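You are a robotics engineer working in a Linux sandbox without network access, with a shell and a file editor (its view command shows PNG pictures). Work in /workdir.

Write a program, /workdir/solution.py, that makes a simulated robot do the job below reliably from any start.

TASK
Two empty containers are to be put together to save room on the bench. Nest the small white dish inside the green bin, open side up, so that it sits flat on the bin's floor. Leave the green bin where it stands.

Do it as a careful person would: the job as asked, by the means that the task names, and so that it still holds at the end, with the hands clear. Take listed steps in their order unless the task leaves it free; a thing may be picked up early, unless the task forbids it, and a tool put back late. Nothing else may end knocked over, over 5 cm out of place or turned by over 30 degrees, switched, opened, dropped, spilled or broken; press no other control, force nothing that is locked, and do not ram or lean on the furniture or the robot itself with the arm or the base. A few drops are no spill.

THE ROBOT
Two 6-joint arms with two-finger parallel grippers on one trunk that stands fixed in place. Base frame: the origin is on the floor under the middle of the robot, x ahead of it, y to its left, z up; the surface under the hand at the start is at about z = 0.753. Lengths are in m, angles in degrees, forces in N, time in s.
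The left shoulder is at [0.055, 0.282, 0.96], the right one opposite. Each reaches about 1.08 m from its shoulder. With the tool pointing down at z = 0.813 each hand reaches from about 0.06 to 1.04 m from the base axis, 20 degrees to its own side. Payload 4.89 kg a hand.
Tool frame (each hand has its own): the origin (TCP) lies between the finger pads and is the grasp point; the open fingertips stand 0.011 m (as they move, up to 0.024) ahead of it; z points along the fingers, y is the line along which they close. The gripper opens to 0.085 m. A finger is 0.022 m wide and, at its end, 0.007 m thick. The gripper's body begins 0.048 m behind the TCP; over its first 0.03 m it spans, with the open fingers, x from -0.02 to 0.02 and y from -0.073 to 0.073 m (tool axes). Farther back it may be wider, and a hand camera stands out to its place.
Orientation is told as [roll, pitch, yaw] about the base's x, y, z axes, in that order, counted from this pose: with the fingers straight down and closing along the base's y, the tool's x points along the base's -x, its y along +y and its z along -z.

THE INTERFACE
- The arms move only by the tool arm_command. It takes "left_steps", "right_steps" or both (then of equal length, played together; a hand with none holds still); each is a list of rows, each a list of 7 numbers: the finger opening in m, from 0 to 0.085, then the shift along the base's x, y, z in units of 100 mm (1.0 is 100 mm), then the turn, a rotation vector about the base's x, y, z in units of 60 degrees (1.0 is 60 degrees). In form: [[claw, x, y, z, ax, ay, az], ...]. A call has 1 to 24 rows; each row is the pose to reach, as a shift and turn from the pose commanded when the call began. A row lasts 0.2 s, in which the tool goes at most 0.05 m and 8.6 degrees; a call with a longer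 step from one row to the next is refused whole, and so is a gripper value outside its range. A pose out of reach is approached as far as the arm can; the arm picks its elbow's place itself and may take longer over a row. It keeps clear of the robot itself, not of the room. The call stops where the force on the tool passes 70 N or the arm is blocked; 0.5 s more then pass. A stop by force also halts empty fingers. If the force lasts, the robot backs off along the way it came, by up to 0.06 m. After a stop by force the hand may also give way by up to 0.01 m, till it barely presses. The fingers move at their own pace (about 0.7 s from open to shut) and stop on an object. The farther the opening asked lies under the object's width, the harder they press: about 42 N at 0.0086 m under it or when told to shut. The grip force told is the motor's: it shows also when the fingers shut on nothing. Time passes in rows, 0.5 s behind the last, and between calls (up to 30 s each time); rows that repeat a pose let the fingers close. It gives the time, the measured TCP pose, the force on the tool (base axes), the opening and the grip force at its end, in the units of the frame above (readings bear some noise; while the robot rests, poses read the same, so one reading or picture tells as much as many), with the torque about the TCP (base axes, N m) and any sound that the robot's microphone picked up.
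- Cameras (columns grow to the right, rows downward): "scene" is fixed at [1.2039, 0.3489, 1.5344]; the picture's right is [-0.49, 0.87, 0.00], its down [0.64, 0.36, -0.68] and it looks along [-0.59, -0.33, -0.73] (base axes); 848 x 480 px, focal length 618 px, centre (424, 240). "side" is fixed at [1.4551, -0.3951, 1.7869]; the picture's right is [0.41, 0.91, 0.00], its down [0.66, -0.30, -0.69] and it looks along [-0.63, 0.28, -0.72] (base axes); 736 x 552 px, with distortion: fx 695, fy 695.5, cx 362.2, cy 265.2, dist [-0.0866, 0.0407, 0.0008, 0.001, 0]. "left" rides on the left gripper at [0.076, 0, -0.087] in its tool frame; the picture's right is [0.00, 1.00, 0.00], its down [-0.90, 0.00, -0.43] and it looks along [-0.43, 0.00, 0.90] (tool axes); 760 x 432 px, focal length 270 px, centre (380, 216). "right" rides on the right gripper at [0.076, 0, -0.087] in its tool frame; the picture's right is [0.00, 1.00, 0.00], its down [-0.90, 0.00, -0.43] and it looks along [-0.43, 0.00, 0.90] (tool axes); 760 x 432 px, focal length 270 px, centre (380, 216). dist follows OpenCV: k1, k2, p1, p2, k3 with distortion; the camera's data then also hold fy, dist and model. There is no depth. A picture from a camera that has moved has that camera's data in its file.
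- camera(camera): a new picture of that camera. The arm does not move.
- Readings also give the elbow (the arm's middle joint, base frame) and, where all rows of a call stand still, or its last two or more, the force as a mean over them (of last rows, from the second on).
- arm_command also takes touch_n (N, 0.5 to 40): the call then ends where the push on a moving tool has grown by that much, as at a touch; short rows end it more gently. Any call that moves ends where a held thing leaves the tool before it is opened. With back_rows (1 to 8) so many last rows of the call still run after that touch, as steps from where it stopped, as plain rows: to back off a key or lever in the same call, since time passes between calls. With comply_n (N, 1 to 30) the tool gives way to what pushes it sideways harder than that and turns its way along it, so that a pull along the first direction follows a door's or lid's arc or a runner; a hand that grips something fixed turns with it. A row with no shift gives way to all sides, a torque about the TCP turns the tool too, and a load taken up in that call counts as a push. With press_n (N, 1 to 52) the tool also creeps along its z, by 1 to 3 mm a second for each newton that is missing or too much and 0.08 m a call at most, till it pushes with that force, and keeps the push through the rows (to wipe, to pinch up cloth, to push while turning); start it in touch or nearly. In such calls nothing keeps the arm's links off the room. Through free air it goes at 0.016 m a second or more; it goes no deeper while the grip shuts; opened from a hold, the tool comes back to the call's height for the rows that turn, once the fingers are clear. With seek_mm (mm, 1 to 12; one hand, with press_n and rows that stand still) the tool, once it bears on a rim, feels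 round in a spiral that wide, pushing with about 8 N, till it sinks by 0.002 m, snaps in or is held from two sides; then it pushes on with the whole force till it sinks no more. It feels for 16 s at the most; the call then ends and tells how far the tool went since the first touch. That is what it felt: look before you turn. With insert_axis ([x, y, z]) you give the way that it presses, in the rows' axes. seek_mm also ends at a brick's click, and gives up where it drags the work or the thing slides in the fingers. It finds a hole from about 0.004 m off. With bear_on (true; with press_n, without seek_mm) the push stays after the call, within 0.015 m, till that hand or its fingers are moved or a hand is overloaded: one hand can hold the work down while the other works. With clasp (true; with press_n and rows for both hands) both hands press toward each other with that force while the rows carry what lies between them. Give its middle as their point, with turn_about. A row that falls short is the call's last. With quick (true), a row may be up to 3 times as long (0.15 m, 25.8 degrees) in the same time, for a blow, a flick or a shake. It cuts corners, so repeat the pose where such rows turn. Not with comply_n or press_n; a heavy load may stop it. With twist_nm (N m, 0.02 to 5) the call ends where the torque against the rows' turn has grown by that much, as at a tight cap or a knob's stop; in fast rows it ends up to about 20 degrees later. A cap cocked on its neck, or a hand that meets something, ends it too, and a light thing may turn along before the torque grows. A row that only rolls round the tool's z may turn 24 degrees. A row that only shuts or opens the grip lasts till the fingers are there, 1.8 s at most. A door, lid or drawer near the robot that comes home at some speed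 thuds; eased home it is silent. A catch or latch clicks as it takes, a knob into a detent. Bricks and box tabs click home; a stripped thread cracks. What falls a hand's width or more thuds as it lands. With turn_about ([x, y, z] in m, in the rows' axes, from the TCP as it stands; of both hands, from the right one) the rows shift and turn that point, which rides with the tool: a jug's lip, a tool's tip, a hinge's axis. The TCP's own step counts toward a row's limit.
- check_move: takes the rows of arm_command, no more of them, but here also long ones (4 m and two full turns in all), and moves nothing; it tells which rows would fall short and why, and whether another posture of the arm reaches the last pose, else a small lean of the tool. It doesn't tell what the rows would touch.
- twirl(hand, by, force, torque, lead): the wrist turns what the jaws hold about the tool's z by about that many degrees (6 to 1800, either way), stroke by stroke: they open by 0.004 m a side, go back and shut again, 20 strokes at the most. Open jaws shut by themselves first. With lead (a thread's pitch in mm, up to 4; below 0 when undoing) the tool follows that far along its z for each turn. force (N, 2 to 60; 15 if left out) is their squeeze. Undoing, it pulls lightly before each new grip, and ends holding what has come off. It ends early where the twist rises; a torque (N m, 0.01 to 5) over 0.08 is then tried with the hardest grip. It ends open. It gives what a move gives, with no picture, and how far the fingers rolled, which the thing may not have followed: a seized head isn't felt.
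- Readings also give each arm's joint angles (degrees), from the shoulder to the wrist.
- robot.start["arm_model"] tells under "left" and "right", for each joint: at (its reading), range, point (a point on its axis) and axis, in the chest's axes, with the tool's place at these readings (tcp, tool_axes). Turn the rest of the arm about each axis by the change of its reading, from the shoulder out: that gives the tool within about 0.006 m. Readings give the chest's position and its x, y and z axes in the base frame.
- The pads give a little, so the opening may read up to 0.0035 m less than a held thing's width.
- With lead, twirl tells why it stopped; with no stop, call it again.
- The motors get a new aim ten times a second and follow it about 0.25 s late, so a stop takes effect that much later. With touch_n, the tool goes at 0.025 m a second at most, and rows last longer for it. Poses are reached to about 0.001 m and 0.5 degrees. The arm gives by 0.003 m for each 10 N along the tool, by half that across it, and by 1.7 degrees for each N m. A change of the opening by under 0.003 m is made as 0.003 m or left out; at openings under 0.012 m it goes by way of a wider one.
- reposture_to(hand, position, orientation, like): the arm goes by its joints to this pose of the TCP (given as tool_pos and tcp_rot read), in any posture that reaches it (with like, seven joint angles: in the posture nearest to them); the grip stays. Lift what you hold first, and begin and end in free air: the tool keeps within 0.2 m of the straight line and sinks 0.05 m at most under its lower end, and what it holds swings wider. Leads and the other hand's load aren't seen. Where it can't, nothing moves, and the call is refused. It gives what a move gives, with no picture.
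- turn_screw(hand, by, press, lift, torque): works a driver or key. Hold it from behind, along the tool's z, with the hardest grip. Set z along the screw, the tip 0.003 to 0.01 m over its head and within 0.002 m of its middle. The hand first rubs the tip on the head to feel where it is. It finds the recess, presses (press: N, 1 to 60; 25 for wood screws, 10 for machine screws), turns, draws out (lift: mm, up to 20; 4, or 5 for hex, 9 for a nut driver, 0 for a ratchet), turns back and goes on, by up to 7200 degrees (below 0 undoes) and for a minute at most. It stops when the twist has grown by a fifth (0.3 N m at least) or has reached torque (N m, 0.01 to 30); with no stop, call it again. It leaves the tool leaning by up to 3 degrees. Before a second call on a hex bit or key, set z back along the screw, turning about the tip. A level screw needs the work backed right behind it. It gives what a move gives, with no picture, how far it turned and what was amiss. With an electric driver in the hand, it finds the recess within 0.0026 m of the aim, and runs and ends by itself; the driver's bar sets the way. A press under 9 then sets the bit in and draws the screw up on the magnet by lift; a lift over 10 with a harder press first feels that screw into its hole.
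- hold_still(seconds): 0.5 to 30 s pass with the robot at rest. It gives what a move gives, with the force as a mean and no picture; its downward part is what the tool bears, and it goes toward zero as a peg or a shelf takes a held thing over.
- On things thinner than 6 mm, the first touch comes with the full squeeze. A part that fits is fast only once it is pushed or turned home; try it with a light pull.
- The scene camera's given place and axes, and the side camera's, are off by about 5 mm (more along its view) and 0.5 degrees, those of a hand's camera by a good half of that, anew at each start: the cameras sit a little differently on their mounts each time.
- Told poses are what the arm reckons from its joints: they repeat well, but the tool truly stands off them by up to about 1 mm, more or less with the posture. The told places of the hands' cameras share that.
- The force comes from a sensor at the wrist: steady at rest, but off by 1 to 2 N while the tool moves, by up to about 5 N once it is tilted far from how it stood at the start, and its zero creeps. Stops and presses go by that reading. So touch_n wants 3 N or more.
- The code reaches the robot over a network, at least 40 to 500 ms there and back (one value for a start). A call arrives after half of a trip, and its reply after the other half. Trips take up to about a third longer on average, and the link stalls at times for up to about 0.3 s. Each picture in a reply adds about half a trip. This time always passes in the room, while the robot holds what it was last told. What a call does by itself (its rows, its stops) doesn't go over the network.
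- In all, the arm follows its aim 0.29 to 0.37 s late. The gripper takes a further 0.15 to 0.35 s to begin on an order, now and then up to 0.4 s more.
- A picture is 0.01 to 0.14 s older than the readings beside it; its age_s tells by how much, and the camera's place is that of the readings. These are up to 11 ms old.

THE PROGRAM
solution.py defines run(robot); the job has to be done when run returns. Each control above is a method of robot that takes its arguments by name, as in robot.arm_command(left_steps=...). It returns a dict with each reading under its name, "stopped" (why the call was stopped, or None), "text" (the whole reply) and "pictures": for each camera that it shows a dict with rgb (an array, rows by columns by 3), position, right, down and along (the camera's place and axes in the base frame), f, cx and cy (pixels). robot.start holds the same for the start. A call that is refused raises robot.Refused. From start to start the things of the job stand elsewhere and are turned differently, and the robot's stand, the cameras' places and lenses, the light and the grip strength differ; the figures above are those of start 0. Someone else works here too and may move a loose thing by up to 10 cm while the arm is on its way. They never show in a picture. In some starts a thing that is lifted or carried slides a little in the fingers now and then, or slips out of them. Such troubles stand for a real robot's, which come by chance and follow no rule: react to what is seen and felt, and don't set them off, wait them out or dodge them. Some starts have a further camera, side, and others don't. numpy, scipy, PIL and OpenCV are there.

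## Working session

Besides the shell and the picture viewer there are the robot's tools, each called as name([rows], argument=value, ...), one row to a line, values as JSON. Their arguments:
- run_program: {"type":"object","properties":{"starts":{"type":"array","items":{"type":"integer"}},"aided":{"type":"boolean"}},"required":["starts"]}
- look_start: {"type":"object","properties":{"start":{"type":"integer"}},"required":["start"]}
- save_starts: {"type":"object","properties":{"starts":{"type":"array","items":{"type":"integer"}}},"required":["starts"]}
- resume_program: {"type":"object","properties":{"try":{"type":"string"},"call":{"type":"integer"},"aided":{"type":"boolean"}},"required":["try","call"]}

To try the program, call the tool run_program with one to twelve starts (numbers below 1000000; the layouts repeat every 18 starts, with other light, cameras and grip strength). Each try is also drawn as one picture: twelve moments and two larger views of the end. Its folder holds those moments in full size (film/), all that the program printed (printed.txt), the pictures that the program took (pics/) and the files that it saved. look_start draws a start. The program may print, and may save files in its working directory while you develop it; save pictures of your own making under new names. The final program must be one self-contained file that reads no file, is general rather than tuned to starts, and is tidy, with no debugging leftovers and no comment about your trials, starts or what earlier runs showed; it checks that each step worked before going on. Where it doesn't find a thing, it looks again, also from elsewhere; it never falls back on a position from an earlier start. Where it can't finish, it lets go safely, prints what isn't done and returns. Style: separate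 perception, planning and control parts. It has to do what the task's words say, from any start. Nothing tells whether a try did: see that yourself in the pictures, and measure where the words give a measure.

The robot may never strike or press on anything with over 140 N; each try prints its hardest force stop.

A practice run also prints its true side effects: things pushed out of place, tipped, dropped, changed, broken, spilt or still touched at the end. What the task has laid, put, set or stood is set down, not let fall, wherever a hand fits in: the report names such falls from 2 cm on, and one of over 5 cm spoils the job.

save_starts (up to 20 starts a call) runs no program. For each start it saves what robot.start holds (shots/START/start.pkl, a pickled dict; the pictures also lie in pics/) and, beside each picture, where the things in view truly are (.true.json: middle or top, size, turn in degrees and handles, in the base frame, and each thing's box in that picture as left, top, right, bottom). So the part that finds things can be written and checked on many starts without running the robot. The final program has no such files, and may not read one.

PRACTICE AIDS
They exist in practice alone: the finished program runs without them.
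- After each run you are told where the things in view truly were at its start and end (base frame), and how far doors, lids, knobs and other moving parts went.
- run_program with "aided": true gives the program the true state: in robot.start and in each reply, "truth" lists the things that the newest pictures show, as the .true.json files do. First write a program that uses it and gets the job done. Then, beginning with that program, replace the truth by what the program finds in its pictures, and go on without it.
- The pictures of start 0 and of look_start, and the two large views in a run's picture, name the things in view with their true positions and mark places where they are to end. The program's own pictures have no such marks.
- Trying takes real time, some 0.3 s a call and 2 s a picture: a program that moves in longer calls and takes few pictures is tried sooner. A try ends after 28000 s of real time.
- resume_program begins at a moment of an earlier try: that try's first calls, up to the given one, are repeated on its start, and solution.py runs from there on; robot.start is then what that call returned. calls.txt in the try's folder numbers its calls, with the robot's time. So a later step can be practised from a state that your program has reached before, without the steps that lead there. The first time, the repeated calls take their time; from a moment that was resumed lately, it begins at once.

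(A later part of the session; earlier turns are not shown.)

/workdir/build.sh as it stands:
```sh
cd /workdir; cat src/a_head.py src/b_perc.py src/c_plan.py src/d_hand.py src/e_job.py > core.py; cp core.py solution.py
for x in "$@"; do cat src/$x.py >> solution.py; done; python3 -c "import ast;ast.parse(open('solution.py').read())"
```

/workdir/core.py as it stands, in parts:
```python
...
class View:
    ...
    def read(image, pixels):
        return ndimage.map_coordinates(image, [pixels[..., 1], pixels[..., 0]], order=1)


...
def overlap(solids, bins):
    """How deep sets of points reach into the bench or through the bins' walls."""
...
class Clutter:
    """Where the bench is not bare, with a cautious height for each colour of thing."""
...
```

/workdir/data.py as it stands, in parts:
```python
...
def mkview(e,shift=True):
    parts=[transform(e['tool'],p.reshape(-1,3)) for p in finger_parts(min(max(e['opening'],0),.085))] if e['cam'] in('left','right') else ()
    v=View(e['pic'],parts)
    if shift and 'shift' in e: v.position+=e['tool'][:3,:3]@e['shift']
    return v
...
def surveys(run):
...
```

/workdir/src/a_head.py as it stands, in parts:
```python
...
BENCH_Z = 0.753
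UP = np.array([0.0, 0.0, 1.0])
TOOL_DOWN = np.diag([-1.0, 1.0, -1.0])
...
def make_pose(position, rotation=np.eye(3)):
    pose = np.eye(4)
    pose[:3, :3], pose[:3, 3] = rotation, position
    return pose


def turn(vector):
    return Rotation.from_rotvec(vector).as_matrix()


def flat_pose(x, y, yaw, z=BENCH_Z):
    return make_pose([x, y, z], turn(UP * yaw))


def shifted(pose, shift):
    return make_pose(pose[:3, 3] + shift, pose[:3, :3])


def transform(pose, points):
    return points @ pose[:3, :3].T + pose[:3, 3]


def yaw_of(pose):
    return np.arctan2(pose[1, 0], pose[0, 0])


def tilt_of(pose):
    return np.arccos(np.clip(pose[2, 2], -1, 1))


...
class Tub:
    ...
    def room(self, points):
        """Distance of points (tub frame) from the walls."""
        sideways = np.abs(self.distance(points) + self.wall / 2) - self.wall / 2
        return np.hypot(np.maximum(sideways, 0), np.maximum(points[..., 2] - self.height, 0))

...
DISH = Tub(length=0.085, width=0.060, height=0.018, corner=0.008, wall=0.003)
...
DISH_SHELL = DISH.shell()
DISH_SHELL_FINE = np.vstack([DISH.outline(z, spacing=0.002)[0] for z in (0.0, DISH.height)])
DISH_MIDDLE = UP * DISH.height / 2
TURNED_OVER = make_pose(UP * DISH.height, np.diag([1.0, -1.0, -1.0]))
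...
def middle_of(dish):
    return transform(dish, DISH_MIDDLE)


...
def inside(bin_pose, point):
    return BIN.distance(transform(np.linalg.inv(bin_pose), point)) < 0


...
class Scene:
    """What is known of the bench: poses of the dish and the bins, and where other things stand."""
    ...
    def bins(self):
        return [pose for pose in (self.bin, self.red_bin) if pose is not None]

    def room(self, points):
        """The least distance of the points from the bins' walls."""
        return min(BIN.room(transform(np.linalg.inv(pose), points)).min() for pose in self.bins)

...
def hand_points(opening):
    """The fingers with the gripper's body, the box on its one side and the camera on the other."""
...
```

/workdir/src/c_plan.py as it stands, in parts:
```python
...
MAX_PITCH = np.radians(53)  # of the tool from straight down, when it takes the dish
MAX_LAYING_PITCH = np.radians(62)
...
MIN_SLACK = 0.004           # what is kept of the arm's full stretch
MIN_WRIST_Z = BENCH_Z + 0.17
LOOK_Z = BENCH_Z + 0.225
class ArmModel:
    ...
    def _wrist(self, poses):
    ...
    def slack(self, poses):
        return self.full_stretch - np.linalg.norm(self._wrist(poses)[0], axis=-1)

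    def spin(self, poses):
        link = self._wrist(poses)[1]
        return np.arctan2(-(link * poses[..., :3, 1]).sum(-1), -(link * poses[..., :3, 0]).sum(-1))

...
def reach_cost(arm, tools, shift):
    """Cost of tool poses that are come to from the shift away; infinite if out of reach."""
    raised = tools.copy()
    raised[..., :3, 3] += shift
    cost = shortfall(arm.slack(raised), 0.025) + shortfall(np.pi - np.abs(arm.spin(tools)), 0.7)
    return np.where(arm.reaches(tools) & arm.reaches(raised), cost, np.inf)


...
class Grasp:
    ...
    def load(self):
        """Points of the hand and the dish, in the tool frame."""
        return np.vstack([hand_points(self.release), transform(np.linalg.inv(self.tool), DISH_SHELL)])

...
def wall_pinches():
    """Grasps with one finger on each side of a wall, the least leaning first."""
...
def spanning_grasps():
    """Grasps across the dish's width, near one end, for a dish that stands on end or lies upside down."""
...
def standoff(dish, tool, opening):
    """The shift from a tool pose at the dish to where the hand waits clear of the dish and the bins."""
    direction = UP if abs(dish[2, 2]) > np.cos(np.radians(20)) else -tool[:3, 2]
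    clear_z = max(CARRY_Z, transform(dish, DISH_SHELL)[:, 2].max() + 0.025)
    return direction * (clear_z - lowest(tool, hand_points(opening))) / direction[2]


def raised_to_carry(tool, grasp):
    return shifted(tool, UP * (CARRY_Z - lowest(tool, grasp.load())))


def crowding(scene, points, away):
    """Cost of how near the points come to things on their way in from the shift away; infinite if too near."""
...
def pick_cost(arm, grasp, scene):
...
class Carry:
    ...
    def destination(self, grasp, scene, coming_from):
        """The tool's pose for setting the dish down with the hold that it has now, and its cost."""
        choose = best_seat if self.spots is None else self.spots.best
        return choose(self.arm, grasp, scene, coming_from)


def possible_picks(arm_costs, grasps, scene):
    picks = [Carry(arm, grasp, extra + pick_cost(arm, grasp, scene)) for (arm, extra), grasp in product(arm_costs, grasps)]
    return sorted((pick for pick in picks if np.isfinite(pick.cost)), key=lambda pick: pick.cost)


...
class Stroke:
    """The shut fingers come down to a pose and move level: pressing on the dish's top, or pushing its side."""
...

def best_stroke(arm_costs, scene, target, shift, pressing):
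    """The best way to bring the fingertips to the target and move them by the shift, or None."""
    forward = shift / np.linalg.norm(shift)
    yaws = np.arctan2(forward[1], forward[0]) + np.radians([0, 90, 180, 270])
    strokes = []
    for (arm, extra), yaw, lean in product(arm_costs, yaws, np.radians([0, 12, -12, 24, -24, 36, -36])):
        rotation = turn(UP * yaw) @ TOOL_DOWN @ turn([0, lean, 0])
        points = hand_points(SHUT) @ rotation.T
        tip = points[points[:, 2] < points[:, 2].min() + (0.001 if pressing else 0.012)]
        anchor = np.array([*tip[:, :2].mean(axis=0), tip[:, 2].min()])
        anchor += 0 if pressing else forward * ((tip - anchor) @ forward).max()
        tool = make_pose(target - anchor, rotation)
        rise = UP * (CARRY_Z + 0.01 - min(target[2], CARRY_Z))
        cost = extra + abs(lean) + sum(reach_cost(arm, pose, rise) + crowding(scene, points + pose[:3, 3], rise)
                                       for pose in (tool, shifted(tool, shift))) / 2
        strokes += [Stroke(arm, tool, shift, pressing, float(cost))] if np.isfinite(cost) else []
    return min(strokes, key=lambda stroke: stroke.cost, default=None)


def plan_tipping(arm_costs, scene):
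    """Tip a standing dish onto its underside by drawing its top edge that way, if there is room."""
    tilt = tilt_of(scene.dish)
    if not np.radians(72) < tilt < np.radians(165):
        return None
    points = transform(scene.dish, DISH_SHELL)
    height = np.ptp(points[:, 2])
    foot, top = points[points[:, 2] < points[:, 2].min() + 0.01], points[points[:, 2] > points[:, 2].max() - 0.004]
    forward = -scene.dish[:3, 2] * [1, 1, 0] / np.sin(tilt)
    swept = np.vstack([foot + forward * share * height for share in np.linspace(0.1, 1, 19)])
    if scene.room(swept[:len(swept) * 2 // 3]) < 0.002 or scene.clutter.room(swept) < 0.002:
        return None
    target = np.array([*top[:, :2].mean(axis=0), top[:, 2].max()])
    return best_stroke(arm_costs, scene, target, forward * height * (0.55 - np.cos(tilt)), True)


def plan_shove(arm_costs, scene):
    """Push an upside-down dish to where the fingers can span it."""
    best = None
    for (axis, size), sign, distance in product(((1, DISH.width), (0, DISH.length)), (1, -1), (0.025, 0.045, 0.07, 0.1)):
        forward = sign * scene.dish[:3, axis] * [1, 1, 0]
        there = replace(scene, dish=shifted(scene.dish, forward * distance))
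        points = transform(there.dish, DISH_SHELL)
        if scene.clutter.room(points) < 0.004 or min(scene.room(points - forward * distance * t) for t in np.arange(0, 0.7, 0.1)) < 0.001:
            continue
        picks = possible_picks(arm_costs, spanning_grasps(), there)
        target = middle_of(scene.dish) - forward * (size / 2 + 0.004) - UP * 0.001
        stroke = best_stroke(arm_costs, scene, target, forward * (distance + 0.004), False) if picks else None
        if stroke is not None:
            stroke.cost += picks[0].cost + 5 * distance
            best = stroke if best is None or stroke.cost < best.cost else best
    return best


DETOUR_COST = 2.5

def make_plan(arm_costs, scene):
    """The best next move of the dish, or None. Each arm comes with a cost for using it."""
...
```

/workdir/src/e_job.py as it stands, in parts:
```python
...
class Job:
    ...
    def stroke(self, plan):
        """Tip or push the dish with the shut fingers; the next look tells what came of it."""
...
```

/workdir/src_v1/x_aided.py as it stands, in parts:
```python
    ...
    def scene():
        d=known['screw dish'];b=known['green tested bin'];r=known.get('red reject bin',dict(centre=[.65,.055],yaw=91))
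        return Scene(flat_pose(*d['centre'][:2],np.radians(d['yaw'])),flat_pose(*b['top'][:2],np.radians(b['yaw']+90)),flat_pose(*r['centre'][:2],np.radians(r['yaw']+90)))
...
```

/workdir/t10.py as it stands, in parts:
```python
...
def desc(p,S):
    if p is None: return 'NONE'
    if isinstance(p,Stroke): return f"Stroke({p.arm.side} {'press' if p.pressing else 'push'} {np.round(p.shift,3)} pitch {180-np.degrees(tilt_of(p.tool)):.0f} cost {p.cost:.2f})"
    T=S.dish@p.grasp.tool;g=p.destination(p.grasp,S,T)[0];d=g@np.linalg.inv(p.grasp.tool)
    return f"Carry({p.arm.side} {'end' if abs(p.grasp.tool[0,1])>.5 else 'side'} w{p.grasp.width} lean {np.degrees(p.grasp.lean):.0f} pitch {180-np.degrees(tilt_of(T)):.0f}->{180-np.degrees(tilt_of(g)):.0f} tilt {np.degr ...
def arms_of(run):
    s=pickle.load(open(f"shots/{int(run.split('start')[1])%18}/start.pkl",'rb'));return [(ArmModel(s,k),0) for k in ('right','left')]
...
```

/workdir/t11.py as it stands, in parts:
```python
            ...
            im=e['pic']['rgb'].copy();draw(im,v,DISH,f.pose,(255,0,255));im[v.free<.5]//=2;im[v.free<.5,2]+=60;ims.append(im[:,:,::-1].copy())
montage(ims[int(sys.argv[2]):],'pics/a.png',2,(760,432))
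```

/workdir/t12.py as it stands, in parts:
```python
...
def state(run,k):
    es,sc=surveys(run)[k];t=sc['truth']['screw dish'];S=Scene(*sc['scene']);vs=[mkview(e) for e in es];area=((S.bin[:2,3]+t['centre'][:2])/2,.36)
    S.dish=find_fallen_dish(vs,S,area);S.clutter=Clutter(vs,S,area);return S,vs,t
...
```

```bash
cd /workdir && cat > ed.py <<'E'
def sub(f,a,b):
    f='/workdir/src/'+f+'.py';s=open(f).read();assert s.count(a)==1,(f,a,s.count(a));open(f,'w').write(s.replace(a,b))
E
python3 - <<'E'
from ed import sub
sub('b_perc','if fit.quality > best.quality - 0.06:','if fit.quality > best.quality - (0.06 if pose[2, 2] > 0 else 0.2):')
sub('c_plan','MAX_PITCH = np.radians(53)  # of the tool from straight down, when it takes the dish\nMAX_LAYING_PITCH = np.radians(62)\n','MAX_PITCH = np.radians(68)  # of the tool from straight down\nEASY_PITCH = np.radians(50)\n')
sub('c_plan','if np.pi - tilt_of(tool) < MAX_LAYING_PITCH and','if pitch_of(tool) < MAX_PITCH and')
sub('c_plan','''    if np.pi - tilt_of(tool) > MAX_PITCH:''','''    if pitch_of(tool) > MAX_PITCH:''')
sub('c_plan','''        return np.pi - tilt_of(self.tool)''','''        return pitch_of(self.tool)''')
sub('c_plan','''        cost += grasp.cost + crowding(scene, transform(tool, hand_points(grasp.opening)), away)
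''','''        cost += grasp.cost + 6 * max(pitch_of(tool) - EASY_PITCH, 0) + crowding(scene, transform(tool, hand_points(grasp.opening)), away)
''')
sub('a_head','''def angle_between(a, b):''','''def pitch_of(tool):
    """How far a tool is from pointing straight down."""
    return np.pi - tilt_of(tool)


def angle_between(a, b):''')
sub('c_plan','''    strokes = []
    for (arm, extra), yaw, lean in product(arm_costs, yaws, np.radians([0, 12, -12, 24, -24, 36, -36])):
        rotation = turn(UP * yaw) @ TOOL_DOWN @ turn([0, lean, 0])
''','''    leans = [lean for lean in product(np.radians([0, 12, -12, 24, -24, 36, -36]), repeat=2) if np.hypot(*lean) < EASY_PITCH]
    best = None
    for lean, (arm, extra), yaw in product(sorted(leans, key=np.linalg.norm), arm_costs, yaws):
        if best and np.hypot(*lean) >= best.cost:
            break
        rotation = turn(UP * yaw) @ TOOL_DOWN @ turn([*lean, 0])
''')
sub('c_plan','''        cost = extra + abs(lean) + sum(reach_cost(arm, pose, rise) + crowding(scene, points + pose[:3, 3], rise)
                                       for pose in (tool, shifted(tool, shift))) / 2
        strokes += [Stroke(arm, tool, shift, pressing, float(cost))] if np.isfinite(cost) else []
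    return min(strokes, key=lambda stroke: stroke.cost, default=None)
''','''        ends = np.array([tool, shifted(tool, shift)])
        cost = extra + np.hypot(*lean) + reach_cost(arm, ends, rise).mean()
        if np.isfinite(cost):
            cost += np.mean([crowding(scene, points + end[:3, 3], rise) for end in ends])
        if cost < (best.cost if best else np.inf):
            best = Stroke(arm, tool, shift, pressing, cost)
    return best
''')
E
sh build.sh z_debug && python3 t10.py 008 009
```

```text
008_start1 1 t 90 89 [0. 1.] [1. 1. 1.] Carry(left end w0.003 lean 36 pitch 53->36 tilt 0 [ 0.88 -0.02] cost 1.85) 1.1s
008_start5 6 t 50 51 [0.  0.8] [ 1.  2. -1.] Carry(left side w0.003 lean 6 pitch 45->6 tilt 0 bin cost 1.28) 2.0s
008_start6 1 t 21 22 [ 0.1 -0.4] [-0.  1.  4.] Carry(right side w0.003 lean 12 pitch 11->12 tilt 0 bin cost 1.45) 2.2s
008_start7 7 t 0 2 [ 0. -0.] [-0.  1.  1.] Carry(right end w0.003 lean 12 pitch 14->12 tilt 0 bin cost 0.86) 2.4s
009_start0 6 t 44 49 [-0.1  0.7] [ 0. -1.  2.] Carry(left end w0.003 lean 6 pitch 43->6 tilt 0 bin cost 0.51) 1.1s
009_start11 2 t 63 65 [-0.   0.9] [ 0. -0.  1.] Carry(left end w0.003 lean 17 pitch 48->17 tilt 0 bin cost 0.89) 0.8s
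009_start14 4 t 90 90 [-0.1  1. ] [2. 1. 0.] Carry(left end w0.003 lean 44 pitch 46->36 tilt 8 bin cost 3.55) 1.3s
009_start17 1 t 58 59 [-0.   0.9] [0. 3. 0.] Carry(left end w0.003 lean 12 pitch 47->12 tilt 0 bin cost 0.64) 0.9s
009_start2 10 t 58 58 [0.1 0.8] [ 1. -0.  0.] Carry(left end w0.003 lean 12 pitch 46->12 tilt 0 [ 0.86 -0.01] cost 0.55) 1.8s
009_start3 2 t 180 180 [-0. -0.] [ 0. -1. -0.] NONE 2.1s
009_start4 4 t 59 60 [0.1 0.9] [-1.  1.  1.] Carry(left end w0.003 lean 12 pitch 48->12 tilt 0 bin cost 0.28) 1.0s
009_start5 6 t 90 89 [0.3 0.9] [0. 1. 0.] Carry(left end w0.003 lean 36 pitch 53->28 tilt 8 bin cost 3.07) 1.3s
009_start6 1 t 65 64 [0.2 0.9] [0. 1. 1.] Carry(left end w0.003 lean 28 pitch 36->28 tilt 0 bin cost 2.40) 1.6s
009_start7 2 t 90 90 [-0.1  1. ] [0. 1. 0.] Carry(left end w0.003 lean 44 pitch 46->36 tilt 8 bin cost 3.84) 1.3s
009_start8 4 t 63 63 [0.  0.9] [ 0.  0. -1.] Carry(left side w0.003 lean 12 pitch 51->12 tilt 0 [0.83 0.04] cost 1.05) 2.1s
009_start9 2 t 63 63 [0.2 0.9] [ 0.  1. -2.] NONE 0.8s
```

```bash
cd /workdir && cat > t13.py <<'E'
from t12 import *
S,vs,t=state('009_start9',2);arms=arms_of('009_start9');print(np.round(S.dish,3),np.round(S.bin,3))
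for arm,_ in arms:
    for g in wall_pinches():
        T=S.dish@g.tool;p=pitch_of(T)
        if p>MAX_PITCH+.1 or arm.slack(T)<0: continue
        aw=standoff(S.dish,T,g.opening);P=transform(T,hand_points(g.opening))
        if S.room(P)>.002 and abs(arm.spin(T))<3:print(arm.side,round(np.degrees(g.lean)),np.round(g.tool[:3,3],3),'pitch',round(np.degrees(p)),'slack',round(arm.slack(T),3),round(arm.slack(shifted(T,aw)),3),round(arm.slack(raised_to_carry(T,g)),3),'spin',round(np.degrees(arm.spin(T))),'room',round(S.room(P),4),'z',round(P[:,2].min()-BENCH_Z,4),'wz',round(arm._wrist(T)[0][2]+arm.base[2],3),round(T[2,3]-arm.tool_length*T[2,2],3),pick_cost(arm,g,S))
S,vs,t=state('009_start3',2);arm_costs=arms_of('009_start3');scene=S
for (axis, size), sign, distance in product(((1, DISH.width), (0, DISH.length)), (1, -1), (0.025, 0.045, 0.07, 0.1)):
    forward = sign * scene.dish[:3, axis] * [1, 1, 0]
    there = replace(scene, dish=shifted(scene.dish, forward * distance))
    points = transform(there.dish, DISH_SHELL)
    picks = possible_picks(arm_costs, spanning_grasps(), there)
    target = middle_of(scene.dish) - forward * (size / 2 + 0.004) - UP * 0.001
    stroke = best_stroke(arm_costs, scene, target, forward * (distance + 0.004), False)
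    print(np.round(forward,1),distance,round(scene.clutter.room(points),3),round(min(scene.room(points - forward * distance * t) for t in np.arange(0, 0.7, 0.1)),3),len(picks),desc(stroke,S))
import cv2
d=S.clutter.distances;cv2.imwrite('pics/a.png',cv2.resize(np.dstack([(d[k]==0)*255 for k in('blue','white','other')]).astype(np.uint8).transpose(1,0,2)[::-1,::-1],None,fx=4,fy=4,interpolation=0))
E
python3 t13.py
```

```text
[[ 0.098 -0.97   0.223  0.958]
 [ 0.448  0.243  0.86  -0.03 ]
 [-0.889  0.016  0.458  0.789]
 [ 0.     0.     0.     1.   ]] [[-0.974 -0.227  0.     0.929]
 [ 0.227 -0.974  0.    -0.092]
 [ 0.     0.     1.     0.753]
 [ 0.     0.     0.     1.   ]]
left 17 [0.041 0.005 0.031] pitch 64 slack 0.008 0.05 0.016 spin -170 room 0.0279 z -0.0168 wz 0.847 0.874 inf
left 17 [-0.041  0.005  0.031] pitch 64 slack 0.012 0.046 0.013 spin -165 room 0.005 z 0.0561 wz 0.913 0.947 inf
left 12 [-0.041  0.01   0.031] pitch 63 slack 0.002 0.02 0.001 spin 5 room 0.0052 z 0.0574 wz 0.933 0.949 inf
left 20 [0.041 0.006 0.031] pitch 64 slack 0.016 0.081 0.025 spin 15 room 0.0279 z -0.0176 wz 0.835 0.873 inf
left 20 [-0.041  0.006  0.031] pitch 64 slack 0.02 0.065 0.022 spin 20 room 0.005 z 0.0553 wz 0.902 0.945 inf
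left 22 [0.041 0.006 0.031] pitch 64 slack 0.02 0.102 0.03 spin -161 room 0.0279 z -0.0182 wz 0.827 0.871 inf
left 22 [-0.041  0.006  0.031] pitch 64 slack 0.025 0.077 0.027 spin -156 room 0.005 z 0.0546 wz 0.894 0.944 inf
left 17 [0.041 0.011 0.031] pitch 64 slack 0.015 0.056 0.022 spin -170 room 0.028 z -0.0167 wz 0.848 0.874 inf
left 17 [ 0.041 -0.001  0.031] pitch 64 slack 0.002 0.044 0.009 spin -170 room 0.0278 z -0.0169 wz 0.847 0.874 inf
left 17 [-0.041  0.011  0.031] pitch 64 slack 0.018 0.053 0.019 spin -165 room 0.0051 z 0.0562 wz 0.913 0.947 inf
left 17 [-0.041 -0.001  0.031] pitch 64 slack 0.005 0.04 0.006 spin -165 room 0.0049 z 0.056 wz 0.913 0.947 inf
left 20 [ 0.041 -0.     0.031] pitch 64 slack 0.009 0.075 0.019 spin 16 room 0.0278 z -0.0177 wz 0.835 0.872 inf
left 20 [0.041 0.012 0.031] pitch 64 slack 0.022 0.087 0.031 spin 15 room 0.028 z -0.0175 wz 0.835 0.873 inf
left 20 [-0.041 -0.     0.031] pitch 64 slack 0.014 0.059 0.016 spin 20 room 0.0049 z 0.0552 wz 0.901 0.945 inf
left 20 [-0.041  0.012  0.031] pitch 64 slack 0.026 0.071 0.028 spin 20 room 0.0051 z 0.0554 wz 0.902 0.946 inf
left 28 [0.041 0.008 0.031] pitch 66 slack 0.031 0.164 0.043 spin -151 room 0.0279 z -0.0204 wz 0.806 0.867 inf
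left 28 [-0.041  0.008  0.031] pitch 66 slack 0.036 0.11 0.041 spin -147 room 0.005 z 0.0525 wz 0.875 0.94 inf
left 28 [0.041 0.008 0.031] pitch 66 slack 0.031 0.164 0.043 spin 29 room 0.0279 z -0.0204 wz 0.806 0.867 inf
left 28 [-0.041  0.008  0.031] pitch 66 slack 0.036 0.11 0.041 spin 33 room 0.005 z 0.0525 wz 0.875 0.94 inf
left 22 [0.041 0.012 0.031] pitch 64 slack 0.026 0.107 0.036 spin -161 room 0.028 z -0.0182 wz 0.828 0.871 inf
left 22 [0.041 0.    0.031] pitch 64 slack 0.014 0.096 0.024 spin -161 room 0.0278 z -0.0183 wz 0.827 0.871 inf
left 22 [-0.041  0.012  0.031] pitch 64 slack 0.031 0.083 0.034 spin -157 room 0.0051 z 0.0547 wz 0.895 0.944 inf
left 22 [-0.041  0.     0.031] pitch 64 slack 0.018 0.07 0.021 spin -156 room 0.0049 z 0.0545 wz 0.894 0.944 inf
left 36 [0.041 0.009 0.031] pitch 68 slack 0.041 0.25 0.057 spin -140 room 0.0279 z -0.0238 wz 0.782 0.859 inf
left 36 [-0.041  0.009  0.031] pitch 68 slack 0.049 0.155 0.056 spin -137 room 0.005 z 0.049 wz 0.853 0.932 inf
left 36 [0.041 0.009 0.031] pitch 68 slack 0.041 0.25 0.057 spin 40 room 0.0279 z -0.0238 wz 0.782 0.859 inf
left 36 [-0.041  0.009  0.031] pitch 68 slack 0.049 0.155 0.056 spin 43 room 0.005 z 0.049 wz 0.853 0.932 inf
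left 28 [0.041 0.014 0.031] pitch 66 slack 0.036 0.17 0.049 spin -151 room 0.028 z -0.0203 wz 0.806 0.867 inf
left 28 [0.041 0.002 0.031] pitch 66 slack 0.025 0.159 0.038 spin -151 room 0.0278 z -0.0205 wz 0.806 0.867 inf
left 28 [-0.041  0.014  0.031] pitch 66 slack 0.042 0.116 0.047 spin -147 room 0.0051 z 0.0526 wz 0.875 0.94 inf
left 28 [-0.041  0.002  0.031] pitch 66 slack 0.031 0.105 0.035 spin -147 room 0.0049 z 0.0524 wz 0.874 0.94 inf
left 28 [0.041 0.002 0.031] pitch 66 slack 0.025 0.159 0.038 spin 29 room 0.0278 z -0.0205 wz 0.806 0.867 inf
left 28 [0.041 0.014 0.031] pitch 66 slack 0.036 0.17 0.049 spin 29 room 0.028 z -0.0203 wz 0.806 0.867 inf
left 28 [-0.041  0.002  0.031] pitch 66 slack 0.031 0.105 0.035 spin 33 room 0.0049 z 0.0524 wz 0.874 0.94 inf
left 28 [-0.041  0.014  0.031] pitch 66 slack 0.042 0.116 0.047 spin 33 room 0.0051 z 0.0526 wz 0.875 0.94 inf
left 44 [0.041 0.009 0.03 ] pitch 70 slack 0.048 0.342 0.068 spin -132 room 0.0278 z -0.028 wz 0.762 0.849 inf
left 44 [-0.041  0.009  0.03 ] pitch 70 slack 0.058 0.204 0.067 spin -130 room 0.0049 z 0.0449 wz 0.834 0.922 inf
left 44 [0.041 0.009 0.03 ] pitch 70 slack 0.048 0.342 0.068 spin 48 room 0.0278 z -0.028 wz 0.762 0.849 inf
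left 44 [-0.041  0.009  0.03 ] pitch 70 slack 0.058 0.204 0.067 spin 50 room 0.0049 z 0.0449 wz 0.834 0.922 inf
left 36 [0.041 0.015 0.031] pitch 68 slack 0.046 0.255 0.063 spin -140 room 0.0279 z -0.0238 wz 0.782 0.859 inf
left 36 [0.041 0.004 0.031] pitch 68 slack 0.036 0.245 0.052 spin -140 room 0.0278 z -0.0239 wz 0.782 0.859 inf
left 36 [-0.041  0.015  0.031] pitch 68 slack 0.054 0.16 0.061 spin -137 room 0.005 z 0.0491 wz 0.853 0.932 inf
left 36 [-0.041  0.004  0.031] pitch 68 slack 0.044 0.149 0.051 spin -137 room 0.0049 z 0.0489 wz 0.852 0.932 inf
left 36 [0.041 0.004 0.031] pitch 68 slack 0.036 0.245 0.052 spin 40 room 0.0278 z -0.0239 wz 0.782 0.859 inf
left 36 [0.041 0.015 0.031] pitch 68 slack 0.046 0.255 0.063 spin 40 room 0.0279 z -0.0238 wz 0.782 0.859 inf
left 36 [-0.041  0.004  0.031] pitch 68 slack 0.044 0.149 0.051 spin 43 room 0.0049 z 0.0489 wz 0.852 0.932 inf
left 36 [-0.041  0.015  0.031] pitch 68 slack 0.054 0.16 0.061 spin 43 room 0.005 z 0.0491 wz 0.853 0.932 inf
left 52 [0.041 0.009 0.028] pitch 73 slack 0.053 0.458 0.076 spin -126 room 0.0277 z -0.0326 wz 0.745 0.837 inf
left 52 [-0.041  0.009  0.028] pitch 73 slack 0.065 0.266 0.075 spin -125 room 0.0048 z 0.0402 wz 0.817 0.91 inf
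left 52 [0.041 0.009 0.028] pitch 73 slack 0.053 0.458 0.076 spin 54 room 0.0277 z -0.0326 wz 0.745 0.837 inf
left 52 [-0.041  0.009  0.028] pitch 73 slack 0.065 0.266 0.075 spin 55 room 0.0048 z 0.0402 wz 0.817 0.91 inf
left 44 [0.041 0.015 0.03 ] pitch 70 slack 0.053 0.348 0.073 spin -132 room 0.0279 z -0.0279 wz 0.762 0.849 inf
left 44 [0.041 0.004 0.03 ] pitch 70 slack 0.042 0.337 0.062 spin -132 room 0.0277 z -0.0281 wz 0.762 0.849 inf
left 44 [-0.041  0.015  0.03 ] pitch 70 slack 0.064 0.209 0.073 spin -130 room 0.005 z 0.045 wz 0.834 0.922 inf
left 44 [-0.041  0.004  0.03 ] pitch 70 slack 0.053 0.198 0.062 spin -130 room 0.0048 z 0.0448 wz 0.834 0.922 inf
left 44 [0.041 0.004 0.03 ] pitch 70 slack 0.042 0.337 0.062 spin 48 room 0.0277 z -0.0281 wz 0.762 0.849 inf
left 44 [0.041 0.015 0.03 ] pitch 70 slack 0.053 0.348 0.073 spin 48 room 0.0279 z -0.0279 wz 0.762 0.849 inf
left 44 [-0.041  0.004  0.03 ] pitch 70 slack 0.053 0.198 0.062 spin 50 room 0.0048 z 0.0448 wz 0.834 0.922 inf
left 44 [-0.041  0.015  0.03 ] pitch 70 slack 0.064 0.209 0.073 spin 50 room 0.005 z 0.045 wz 0.834 0.922 inf
left 52 [0.041 0.014 0.028] pitch 73 slack 0.058 0.463 0.081 spin -126 room 0.0278 z -0.0326 wz 0.745 0.837 inf
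left 52 [0.041 0.004 0.028] pitch 73 slack 0.048 0.452 0.071 spin -126 room 0.0276 z -0.0327 wz 0.744 0.837 inf
left 52 [-0.041  0.014  0.028] pitch 73 slack 0.07 0.271 0.08 spin -125 room 0.0049 z 0.0403 wz 0.817 0.91 inf
left 52 [-0.041  0.004  0.028] pitch 73 slack 0.059 0.261 0.07 spin -125 room 0.0047 z 0.0402 wz 0.817 0.91 inf
left 52 [0.041 0.004 0.028] pitch 73 slack 0.048 0.452 0.071 spin 54 room 0.0276 z -0.0327 wz 0.744 0.837 inf
left 52 [0.041 0.014 0.028] pitch 73 slack 0.058 0.463 0.081 spin 54 room 0.0278 z -0.0326 wz 0.745 0.837 inf
left 52 [-0.041  0.004  0.028] pitch 73 slack 0.059 0.261 0.07 spin 55 room 0.0047 z 0.0402 wz 0.817 0.91 inf
left 52 [-0.041  0.014  0.028] pitch 73 slack 0.07 0.271 0.08 spin 55 room 0.0049 z 0.0403 wz 0.817 0.91 inf
[-0.1  1.  -0. ] 0.025 0.052 0.036 6 NONE
[-0.1  1.  -0. ] 0.045 0.033 0.044 6 NONE
[-0.1  1.  -0. ] 0.07 0.008 0.054 6 NONE
[-0.1  1.  -0. ] 0.1 0.0 0.066 6 NONE
[ 0.1 -1.   0. ] 0.025 0.102 0.001 0 Stroke(left push [ 0.004 -0.029  0.   ] pitch 12 cost 0.21)
[ 0.1 -1.   0. ] 0.045 0.108 0.0 3 Stroke(left push [ 0.006 -0.049  0.   ] pitch 17 cost 0.30)
[ 0.1 -1.   0. ] 0.07 0.105 0.0 3 Stroke(left push [ 0.009 -0.073  0.   ] pitch 17 cost 0.30)
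[ 0.1 -1.   0. ] 0.1 0.081 0.0 0 NONE
[-1.  -0.1  0. ] 0.025 0.08 0.023 0 Stroke(left push [-0.029 -0.004  0.   ] pitch 27 cost 0.47)
[-1.  -0.1  0. ] 0.045 0.083 0.021 0 Stroke(left push [-0.049 -0.006  0.   ] pitch 27 cost 0.47)
[-1.  -0.1  0. ] 0.07 0.086 0.007 0 Stroke(left push [-0.073 -0.009  0.   ] pitch 27 cost 0.47)
[-1.  -0.1  0. ] 0.1 0.089 0.0 0 Stroke(left push [-0.103 -0.013  0.   ] pitch 27 cost 0.50)
[ 1.   0.1 -0. ] 0.025 0.074 0.027 0 Stroke(left push [ 0.029  0.004 -0.   ] pitch 12 cost 0.21)
[ 1.   0.1 -0. ] 0.045 0.068 0.028 0 Stroke(left push [ 0.049  0.006 -0.   ] pitch 17 cost 0.30)
[ 1.   0.1 -0. ] 0.07 0.044 0.029 0 Stroke(left push [ 0.073  0.009 -0.   ] pitch 17 cost 0.30)
[ 1.   0.1 -0. ] 0.1 0.014 0.031 0 Stroke(left push [ 0.103  0.013 -0.   ] pitch 27 cost 0.47)
```

View /workdir/pics/a.png

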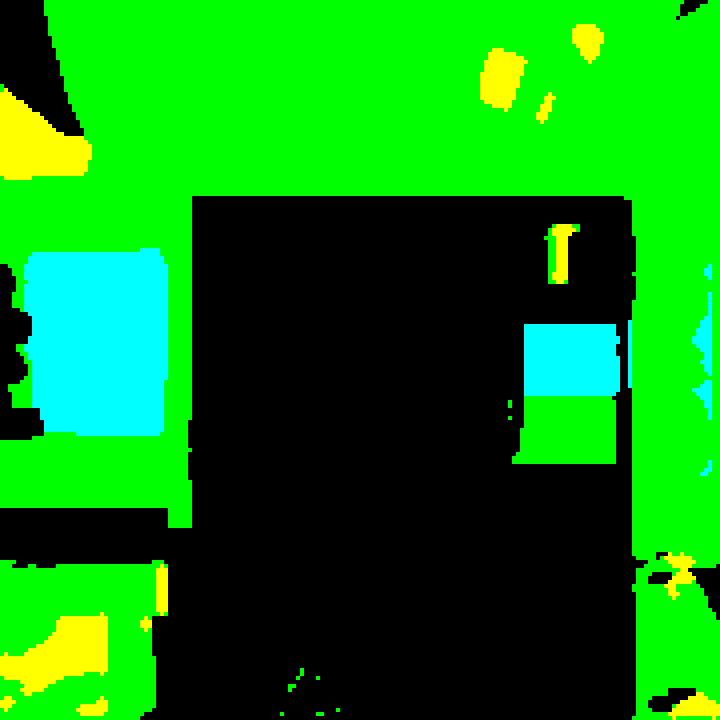

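```bash
cd /workdir && python3 - <<'E'
from ed import sub
s=open('src/c_plan.py').read()
a=s.index('def plan_shove');b=s.index('DETOUR_COST = ')
s=s[:a]+'''def slide_of(dish, contact, shift, count=8):
    """The poses that a flat dish goes through while a point of it is pushed by the shift."""
    poses, step = [dish], shift / count
    for point in contact + np.arange(count)[:, None] * step:
        lever = (point - middle_of(poses[-1])) * [1, 1, 0]
        spin = UP * np.cross(lever, step)[2] / (lever @ lever + (DISH.length / 2) ** 2)
        poses.append(make_pose(point + step, turn(spin)) @ make_pose(-point) @ poses[-1])
    return poses[1:]


def plan_shove(arm_costs, scene):
    """Push an upside-down dish to where the fingers can span it, or at least away from the bins."""
    def openings(dish):
        tools = [dish @ grasp.tool for grasp in spanning_grasps() if pitch_of(dish @ grasp.tool) < EASY_PITCH]
        ends = [transform(dish, np.array([[end * DISH.length / 2, 0, 0]])) for end in (1, -1)]
        picks = possible_picks(arm_costs, spanning_grasps(), replace(scene, dish=dish))
        return picks[0].cost if picks else 10 - 40 * max(scene.room(end) for end in ends)

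    options = []
    faces = [(sign * np.eye(3)[axis], size) for sign in (1, -1) for axis, size in enumerate((DISH.length, DISH.width))]
    for (normal, size), offset, slant, distance in product(faces, (0, -0.018, 0.018), np.radians([0, -33, 33]), (0.025, 0.045)):
        contact = transform(scene.dish, normal * size / 2 + np.cross(UP, normal) * offset + DISH_MIDDLE)
        inward = -scene.dish[:3, :3] @ normal * [1, 1, 0]
        shift = turn(UP * slant) @ inward * distance
        poses = slide_of(scene.dish, contact, shift)
        points = np.vstack([transform(pose, DISH_SHELL) for pose in poses])
        if scene.clutter.room(points) > 0.003 and overlap(points, scene.bins) < 0.004:
            options.append((openings(poses[-1]) + 5 * distance + abs(slant) + 20 * abs(offset), contact, inward, shift))
    for _, contact, inward, shift in sorted(options, key=lambda option: option[0])[:30]:
        stroke = best_stroke(arm_costs, scene, contact - 0.004 * inward, shift + 0.004 * inward, inward)
        if stroke:
            return stroke
    return None


'''+s[b:]
s=s.replace('''        tools = [dish @ grasp.tool for grasp in spanning_grasps() if pitch_of(dish @ grasp.tool) < EASY_PITCH]
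''','').replace('openings(','effort(')
open('src/c_plan.py','w').write(s)
sub('c_plan','''def best_stroke(arm_costs, scene, target, shift, pressing):
    """The best way to bring the fingertips to the target and move them by the shift, or None."""
    forward = shift / np.linalg.norm(shift)
    yaws = np.arctan2(forward[1], forward[0]) + np.radians([0, 90, 180, 270])
''','''def best_stroke(arm_costs, scene, target, shift, inward):
    """The best way to move the fingertips by the shift, from a target on a face of the dish; else None."""
    pressing = inward[2] < 0
    heading = shift if pressing else inward
    yaws = np.arctan2(heading[1], heading[0]) + np.radians([0, 90, 180, 270])
''')
sub('c_plan','anchor += 0 if pressing else forward * ((tip - anchor) @ forward).max()','anchor += inward * ((tip - anchor) @ inward).max()')
sub('c_plan','forward * height * (0.55 - np.cos(tilt)), True)','forward * height * (0.55 - np.cos(tilt)), -UP)')
sub('c_plan','MIN_WRIST_Z = BENCH_Z + 0.17','MIN_WRIST_Z = BENCH_Z + 0.148')
E
sh build.sh z_debug && cat > t13.py <<'E'
from t12 import *
import copy
S,vs,t=state('009_start9',2);arms=arms_of('009_start9');print(desc(make_plan(arms,S),S))
S,vs,t=state('009_start3',2);arms=arms_of('009_start3')
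rng=np.random.default_rng(0)
for gap,x,yaw in [(.03,.013,6),(.015,0,0),(.003,0,0),(.003,-.05,0),(.01,.05,0),(.04,0,90),(.02,0,30),(.06,0,0)]:
    D=flat_pose(x,0,np.radians(yaw),0)@TURNED_OVER;D[1,3]=.055+gap-transform(D,DISH_SHELL)[:,1].min()
    S.dish=S.bin@D;print('gap',gap,x,yaw)
    for k in range(5):
        t0=time.process_time();p=make_plan(arms,S);print('   ',desc(p,S),f'{time.process_time()-t0:.1f}s')
        if not isinstance(p,Stroke): break
        P=transform(p.tool,hand_points(0));P=P[P[:,2]<P[:,2].min()+.012];F=transform(S.dish,DISH_SHELL_FINE)
        c=F[np.argmin(np.linalg.norm(F[:,:2]-P[:,:2].mean(0),axis=1))];S.dish=slide_of(S.dish,c,p.shift*.9)[-1]
E
python3 t13.py
```

```text
Carry(left end w0.003 lean 20 pitch 64->20 tilt 0 [0.82 0.05] cost 4.34)
gap 0.03 0.013 6
    Stroke(left push [-0.005  0.049  0.   ] pitch 17 cost 1.18) 3.7s
    Carry(left side w0.06 lean 180 pitch 0->0 tilt 180 [0.87 0.04] cost 0.90) 0.3s
gap 0.015 0 0
    Stroke(left push [0.049 0.    0.   ] pitch 24 cost 0.76) 11.7s
    Stroke(left push [0.034 0.034 0.   ] pitch 17 cost 0.30) 5.2s
    Carry(left side w0.06 lean 157 pitch 23->23 tilt 180 [0.87 0.05] cost 2.84) 0.2s
gap 0.003 0 0
    Stroke(left push [-0.042  0.024  0.   ] pitch 27 cost 0.47) 7.8s
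    Stroke(left push [ 0.021 -0.019  0.   ] pitch 12 cost 0.21) 5.2s
    Carry(right side w0.06 lean 180 pitch 0->0 tilt 180 [ 0.73 -0.1 ] cost 2.34) 0.3s
gap 0.003 -0.05 0
    Stroke(left push [-0.042  0.024  0.   ] pitch 12 cost 0.27) 11.9s
    Stroke(right push [0.044 0.022 0.   ] pitch 0 cost 0.64) 2.5s
    Stroke(left push [-0.013  0.026  0.   ] pitch 24 cost 0.72) 4.7s
    Carry(left side w0.06 lean 180 pitch 0->0 tilt 180 [ 0.73 -0.09] cost 0.78) 0.4s
gap 0.01 0.05 0
    Stroke(left push [ 0.025 -0.013  0.   ] pitch 17 cost 0.41) 5.3s
    Stroke(left push [-0.029 -0.005  0.   ] pitch 43 cost 1.02) 1.7s
    Carry(left side w0.06 lean 157 pitch 23->23 tilt 180 [ 0.73 -0.09] cost 2.27) 0.3s
gap 0.04 0 90
    Carry(left side w0.06 lean 135 pitch 45->61 tilt 74 [ 0.75 -0.07] cost 2.86) 0.3s
gap 0.02 0 30
    Stroke(left push [-0.025  0.042  0.   ] pitch 24 cost 0.82) 3.4s
    Carry(left side w0.06 lean 180 pitch 0->0 tilt 180 [0.86 0.06] cost 0.91) 0.2s
gap 0.06 0 0
    Carry(left side w0.06 lean 157 pitch 23->23 tilt 180 [0.88 0.04] cost 0.77) 0.2s
```

```bash
cd /workdir && cat > mkscenes.py <<'E'
from t10 import *
out={}
for d in sorted(glob.glob('runs/006_*')+glob.glob('runs/008_*')+glob.glob('runs/009_*')+glob.glob('runs/01[2-9]_*')):
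    run=os.path.basename(d);n=int(run.split('start')[1])%18
    if n in out: continue
    es,sc=surveys(run)[0];S=Scene(*sc['scene']);area=((S.bin[:2,3]+S.dish[:2,3])/2,.36)
    S.clutter=Clutter([mkview(e) for e in es],S,area);out[n]=(run,sc['scene'],S.clutter)
pickle.dump(out,open('scenes.pkl','wb'));print(sorted(out))
E
python3 mkscenes.py
cat > sim.py <<'E'
from t10 import *
SC=pickle.load(open('scenes.pkl','rb'));kind=sys.argv[1];rng=np.random.default_rng(int(sys.argv[3]) if len(sys.argv)>3 else 0)
def beside(S,R,gap,x):
    D=make_pose([x,0,0],R);P=transform(D,DISH_SHELL_FINE);D[2,3]-=P[:,2].min();P=transform(D,DISH_SHELL_FINE)
    D[1,3]=.055+gap-P[P[:,2]<.06,1].min()
    B=S.bin if S.bin[1,1]>0 else S.bin@flat_pose(0,0,np.pi,0)
    return B@D
def sample(S,D0):
    x=rng.uniform(-.07,.07);q=rng.integers(2)*np.pi/2
    if kind=='over': return beside(S,turn(UP*rng.uniform(0,np.pi))@TURNED_OVER[:3,:3],rng.uniform(0.001,.06),x)
    if kind=='lean': return beside(S,turn(UP*rng.normal()*.08)@turn([-np.radians(rng.uniform(35,75)),0,0])@turn(UP*q),0.0005,x)
    if kind=='stand': return beside(S,turn(UP*rng.normal()*.2)@turn([-np.pi/2,0,0])@turn(UP*q),rng.uniform(.002,.03),x)
    if kind=='stand2': return beside(S,turn(UP*rng.normal()*.2)@turn([np.pi/2,0,0])@turn(UP*q),rng.uniform(.002,.05),x)
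    if kind=='leanover': return beside(S,turn(UP*rng.normal()*.08)@turn([np.radians(rng.uniform(105,145)),0,0])@turn(UP*q),0.0005,x)
    if kind=='moved':
        a=rng.uniform(0,2*np.pi);r=rng.uniform(.03,.1);return shifted(D0,[r*np.cos(a),r*np.sin(a),0])@flat_pose(0,0,rng.normal()*.2,0)
    if kind=='inover': return S.bin@flat_pose(rng.uniform(-.04,.04),rng.uniform(-.02,.02),rng.normal()*.3,.004)@TURNED_OVER
res=[]
for it in range(int(sys.argv[2])):
    n=sorted(SC)[it%len(SC)];run,sc,cl=SC[n];S=Scene(*sc,cl);arms=arms_of(run)
    for _ in range(100):
        S.dish=sample(S,sc[0]);P=transform(S.dish,DISH_SHELL)
        if S.room(P)>0.0002 and (cl.room(P)>0.001 or kind=='moved' and P[:,0].max()<S.bin[0,3]+.16 and cl.room(P*[1,1,0]+UP*(BENCH_Z+.013))>0) and (kind=='inover' or not any(inside(b,middle_of(S.dish)) for b in S.bins)): break
    D0=S.dish;steps=[];ok=False
    for k in range(8):
        p=make_plan(arms,S);steps.append(desc(p,S))
        if p is None: break
        if isinstance(p,Stroke):
            if p.pressing:
                f=p.shift/np.linalg.norm(p.shift);P=transform(S.dish,DISH_SHELL);foot=P[np.argmin(P[:,2]-.01*P@f)];R=turn(np.cross(UP,f)*tilt_of(S.dish))
                S.dish=make_pose(foot,R)@make_pose(-foot)@S.dish;S.dish=flat_pose(*middle_of(S.dish)[:2],yaw_of(S.dish))
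            else:
                P=transform(p.tool,hand_points(0));P=P[P[:,2]<P[:,2].min()+.012];F=transform(S.dish,DISH_SHELL_FINE)
                c=F[np.argmin(np.linalg.norm(F[:,:2]-P[:,:2].mean(0),axis=1))];S.dish=slide_of(S.dish,c,p.shift*.9)[-1]
        elif p.spots is None: ok=True;break
        else:
            g=p.destination(p.grasp,S,S.dish@p.grasp.tool)[0];d=g@np.linalg.inv(p.grasp.tool)
            tl=tilt_of(d)
            if tl<2 and tl>1e-3:
                P=transform(d,DISH_SHELL);foot=P[np.argmin(P[:,2])];ax=np.cross(d[:3,2],UP);d=make_pose(foot,turn(ax/np.linalg.norm(ax)*tl))@make_pose(-foot)@d
            S.dish=d
    res.append((ok,len(steps)))
    if not ok or '-v' in sys.argv: print(n,np.round(middle_of(D0),3),'yaw',round(np.degrees(yaw_of(D0))),'tilt',round(np.degrees(tilt_of(D0))),'end' if abs(D0[2,0])>.3 else '',' | '.join(steps[:4]),flush=True)
print(kind,'ok',sum(r[0] for r in res),'of',len(res),'steps',np.bincount([r[1] for r in res if r[0]]))
E
(timeout 550 python3 sim.py moved 90 > /tmp/s1.txt &  timeout 550 python3 sim.py lean 60 >/tmp/s2.txt; wait); cat /tmp/s1.txt /tmp/s2.txt | cut -c1-330
```

```text
[0, 1, 2, 3, 4, 5, 6, 7, 8, 9, 10, 11, 12, 13, 14, 17]
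17 [ 0.85  -0.003  0.762] yaw 11 tilt 0  NONE
moved ok 89 of 90 steps [ 0 86  3]
9 [ 0.961 -0.001  0.786] yaw 80 tilt 38 end NONE
lean ok 59 of 60 steps [ 0 43 16]
```

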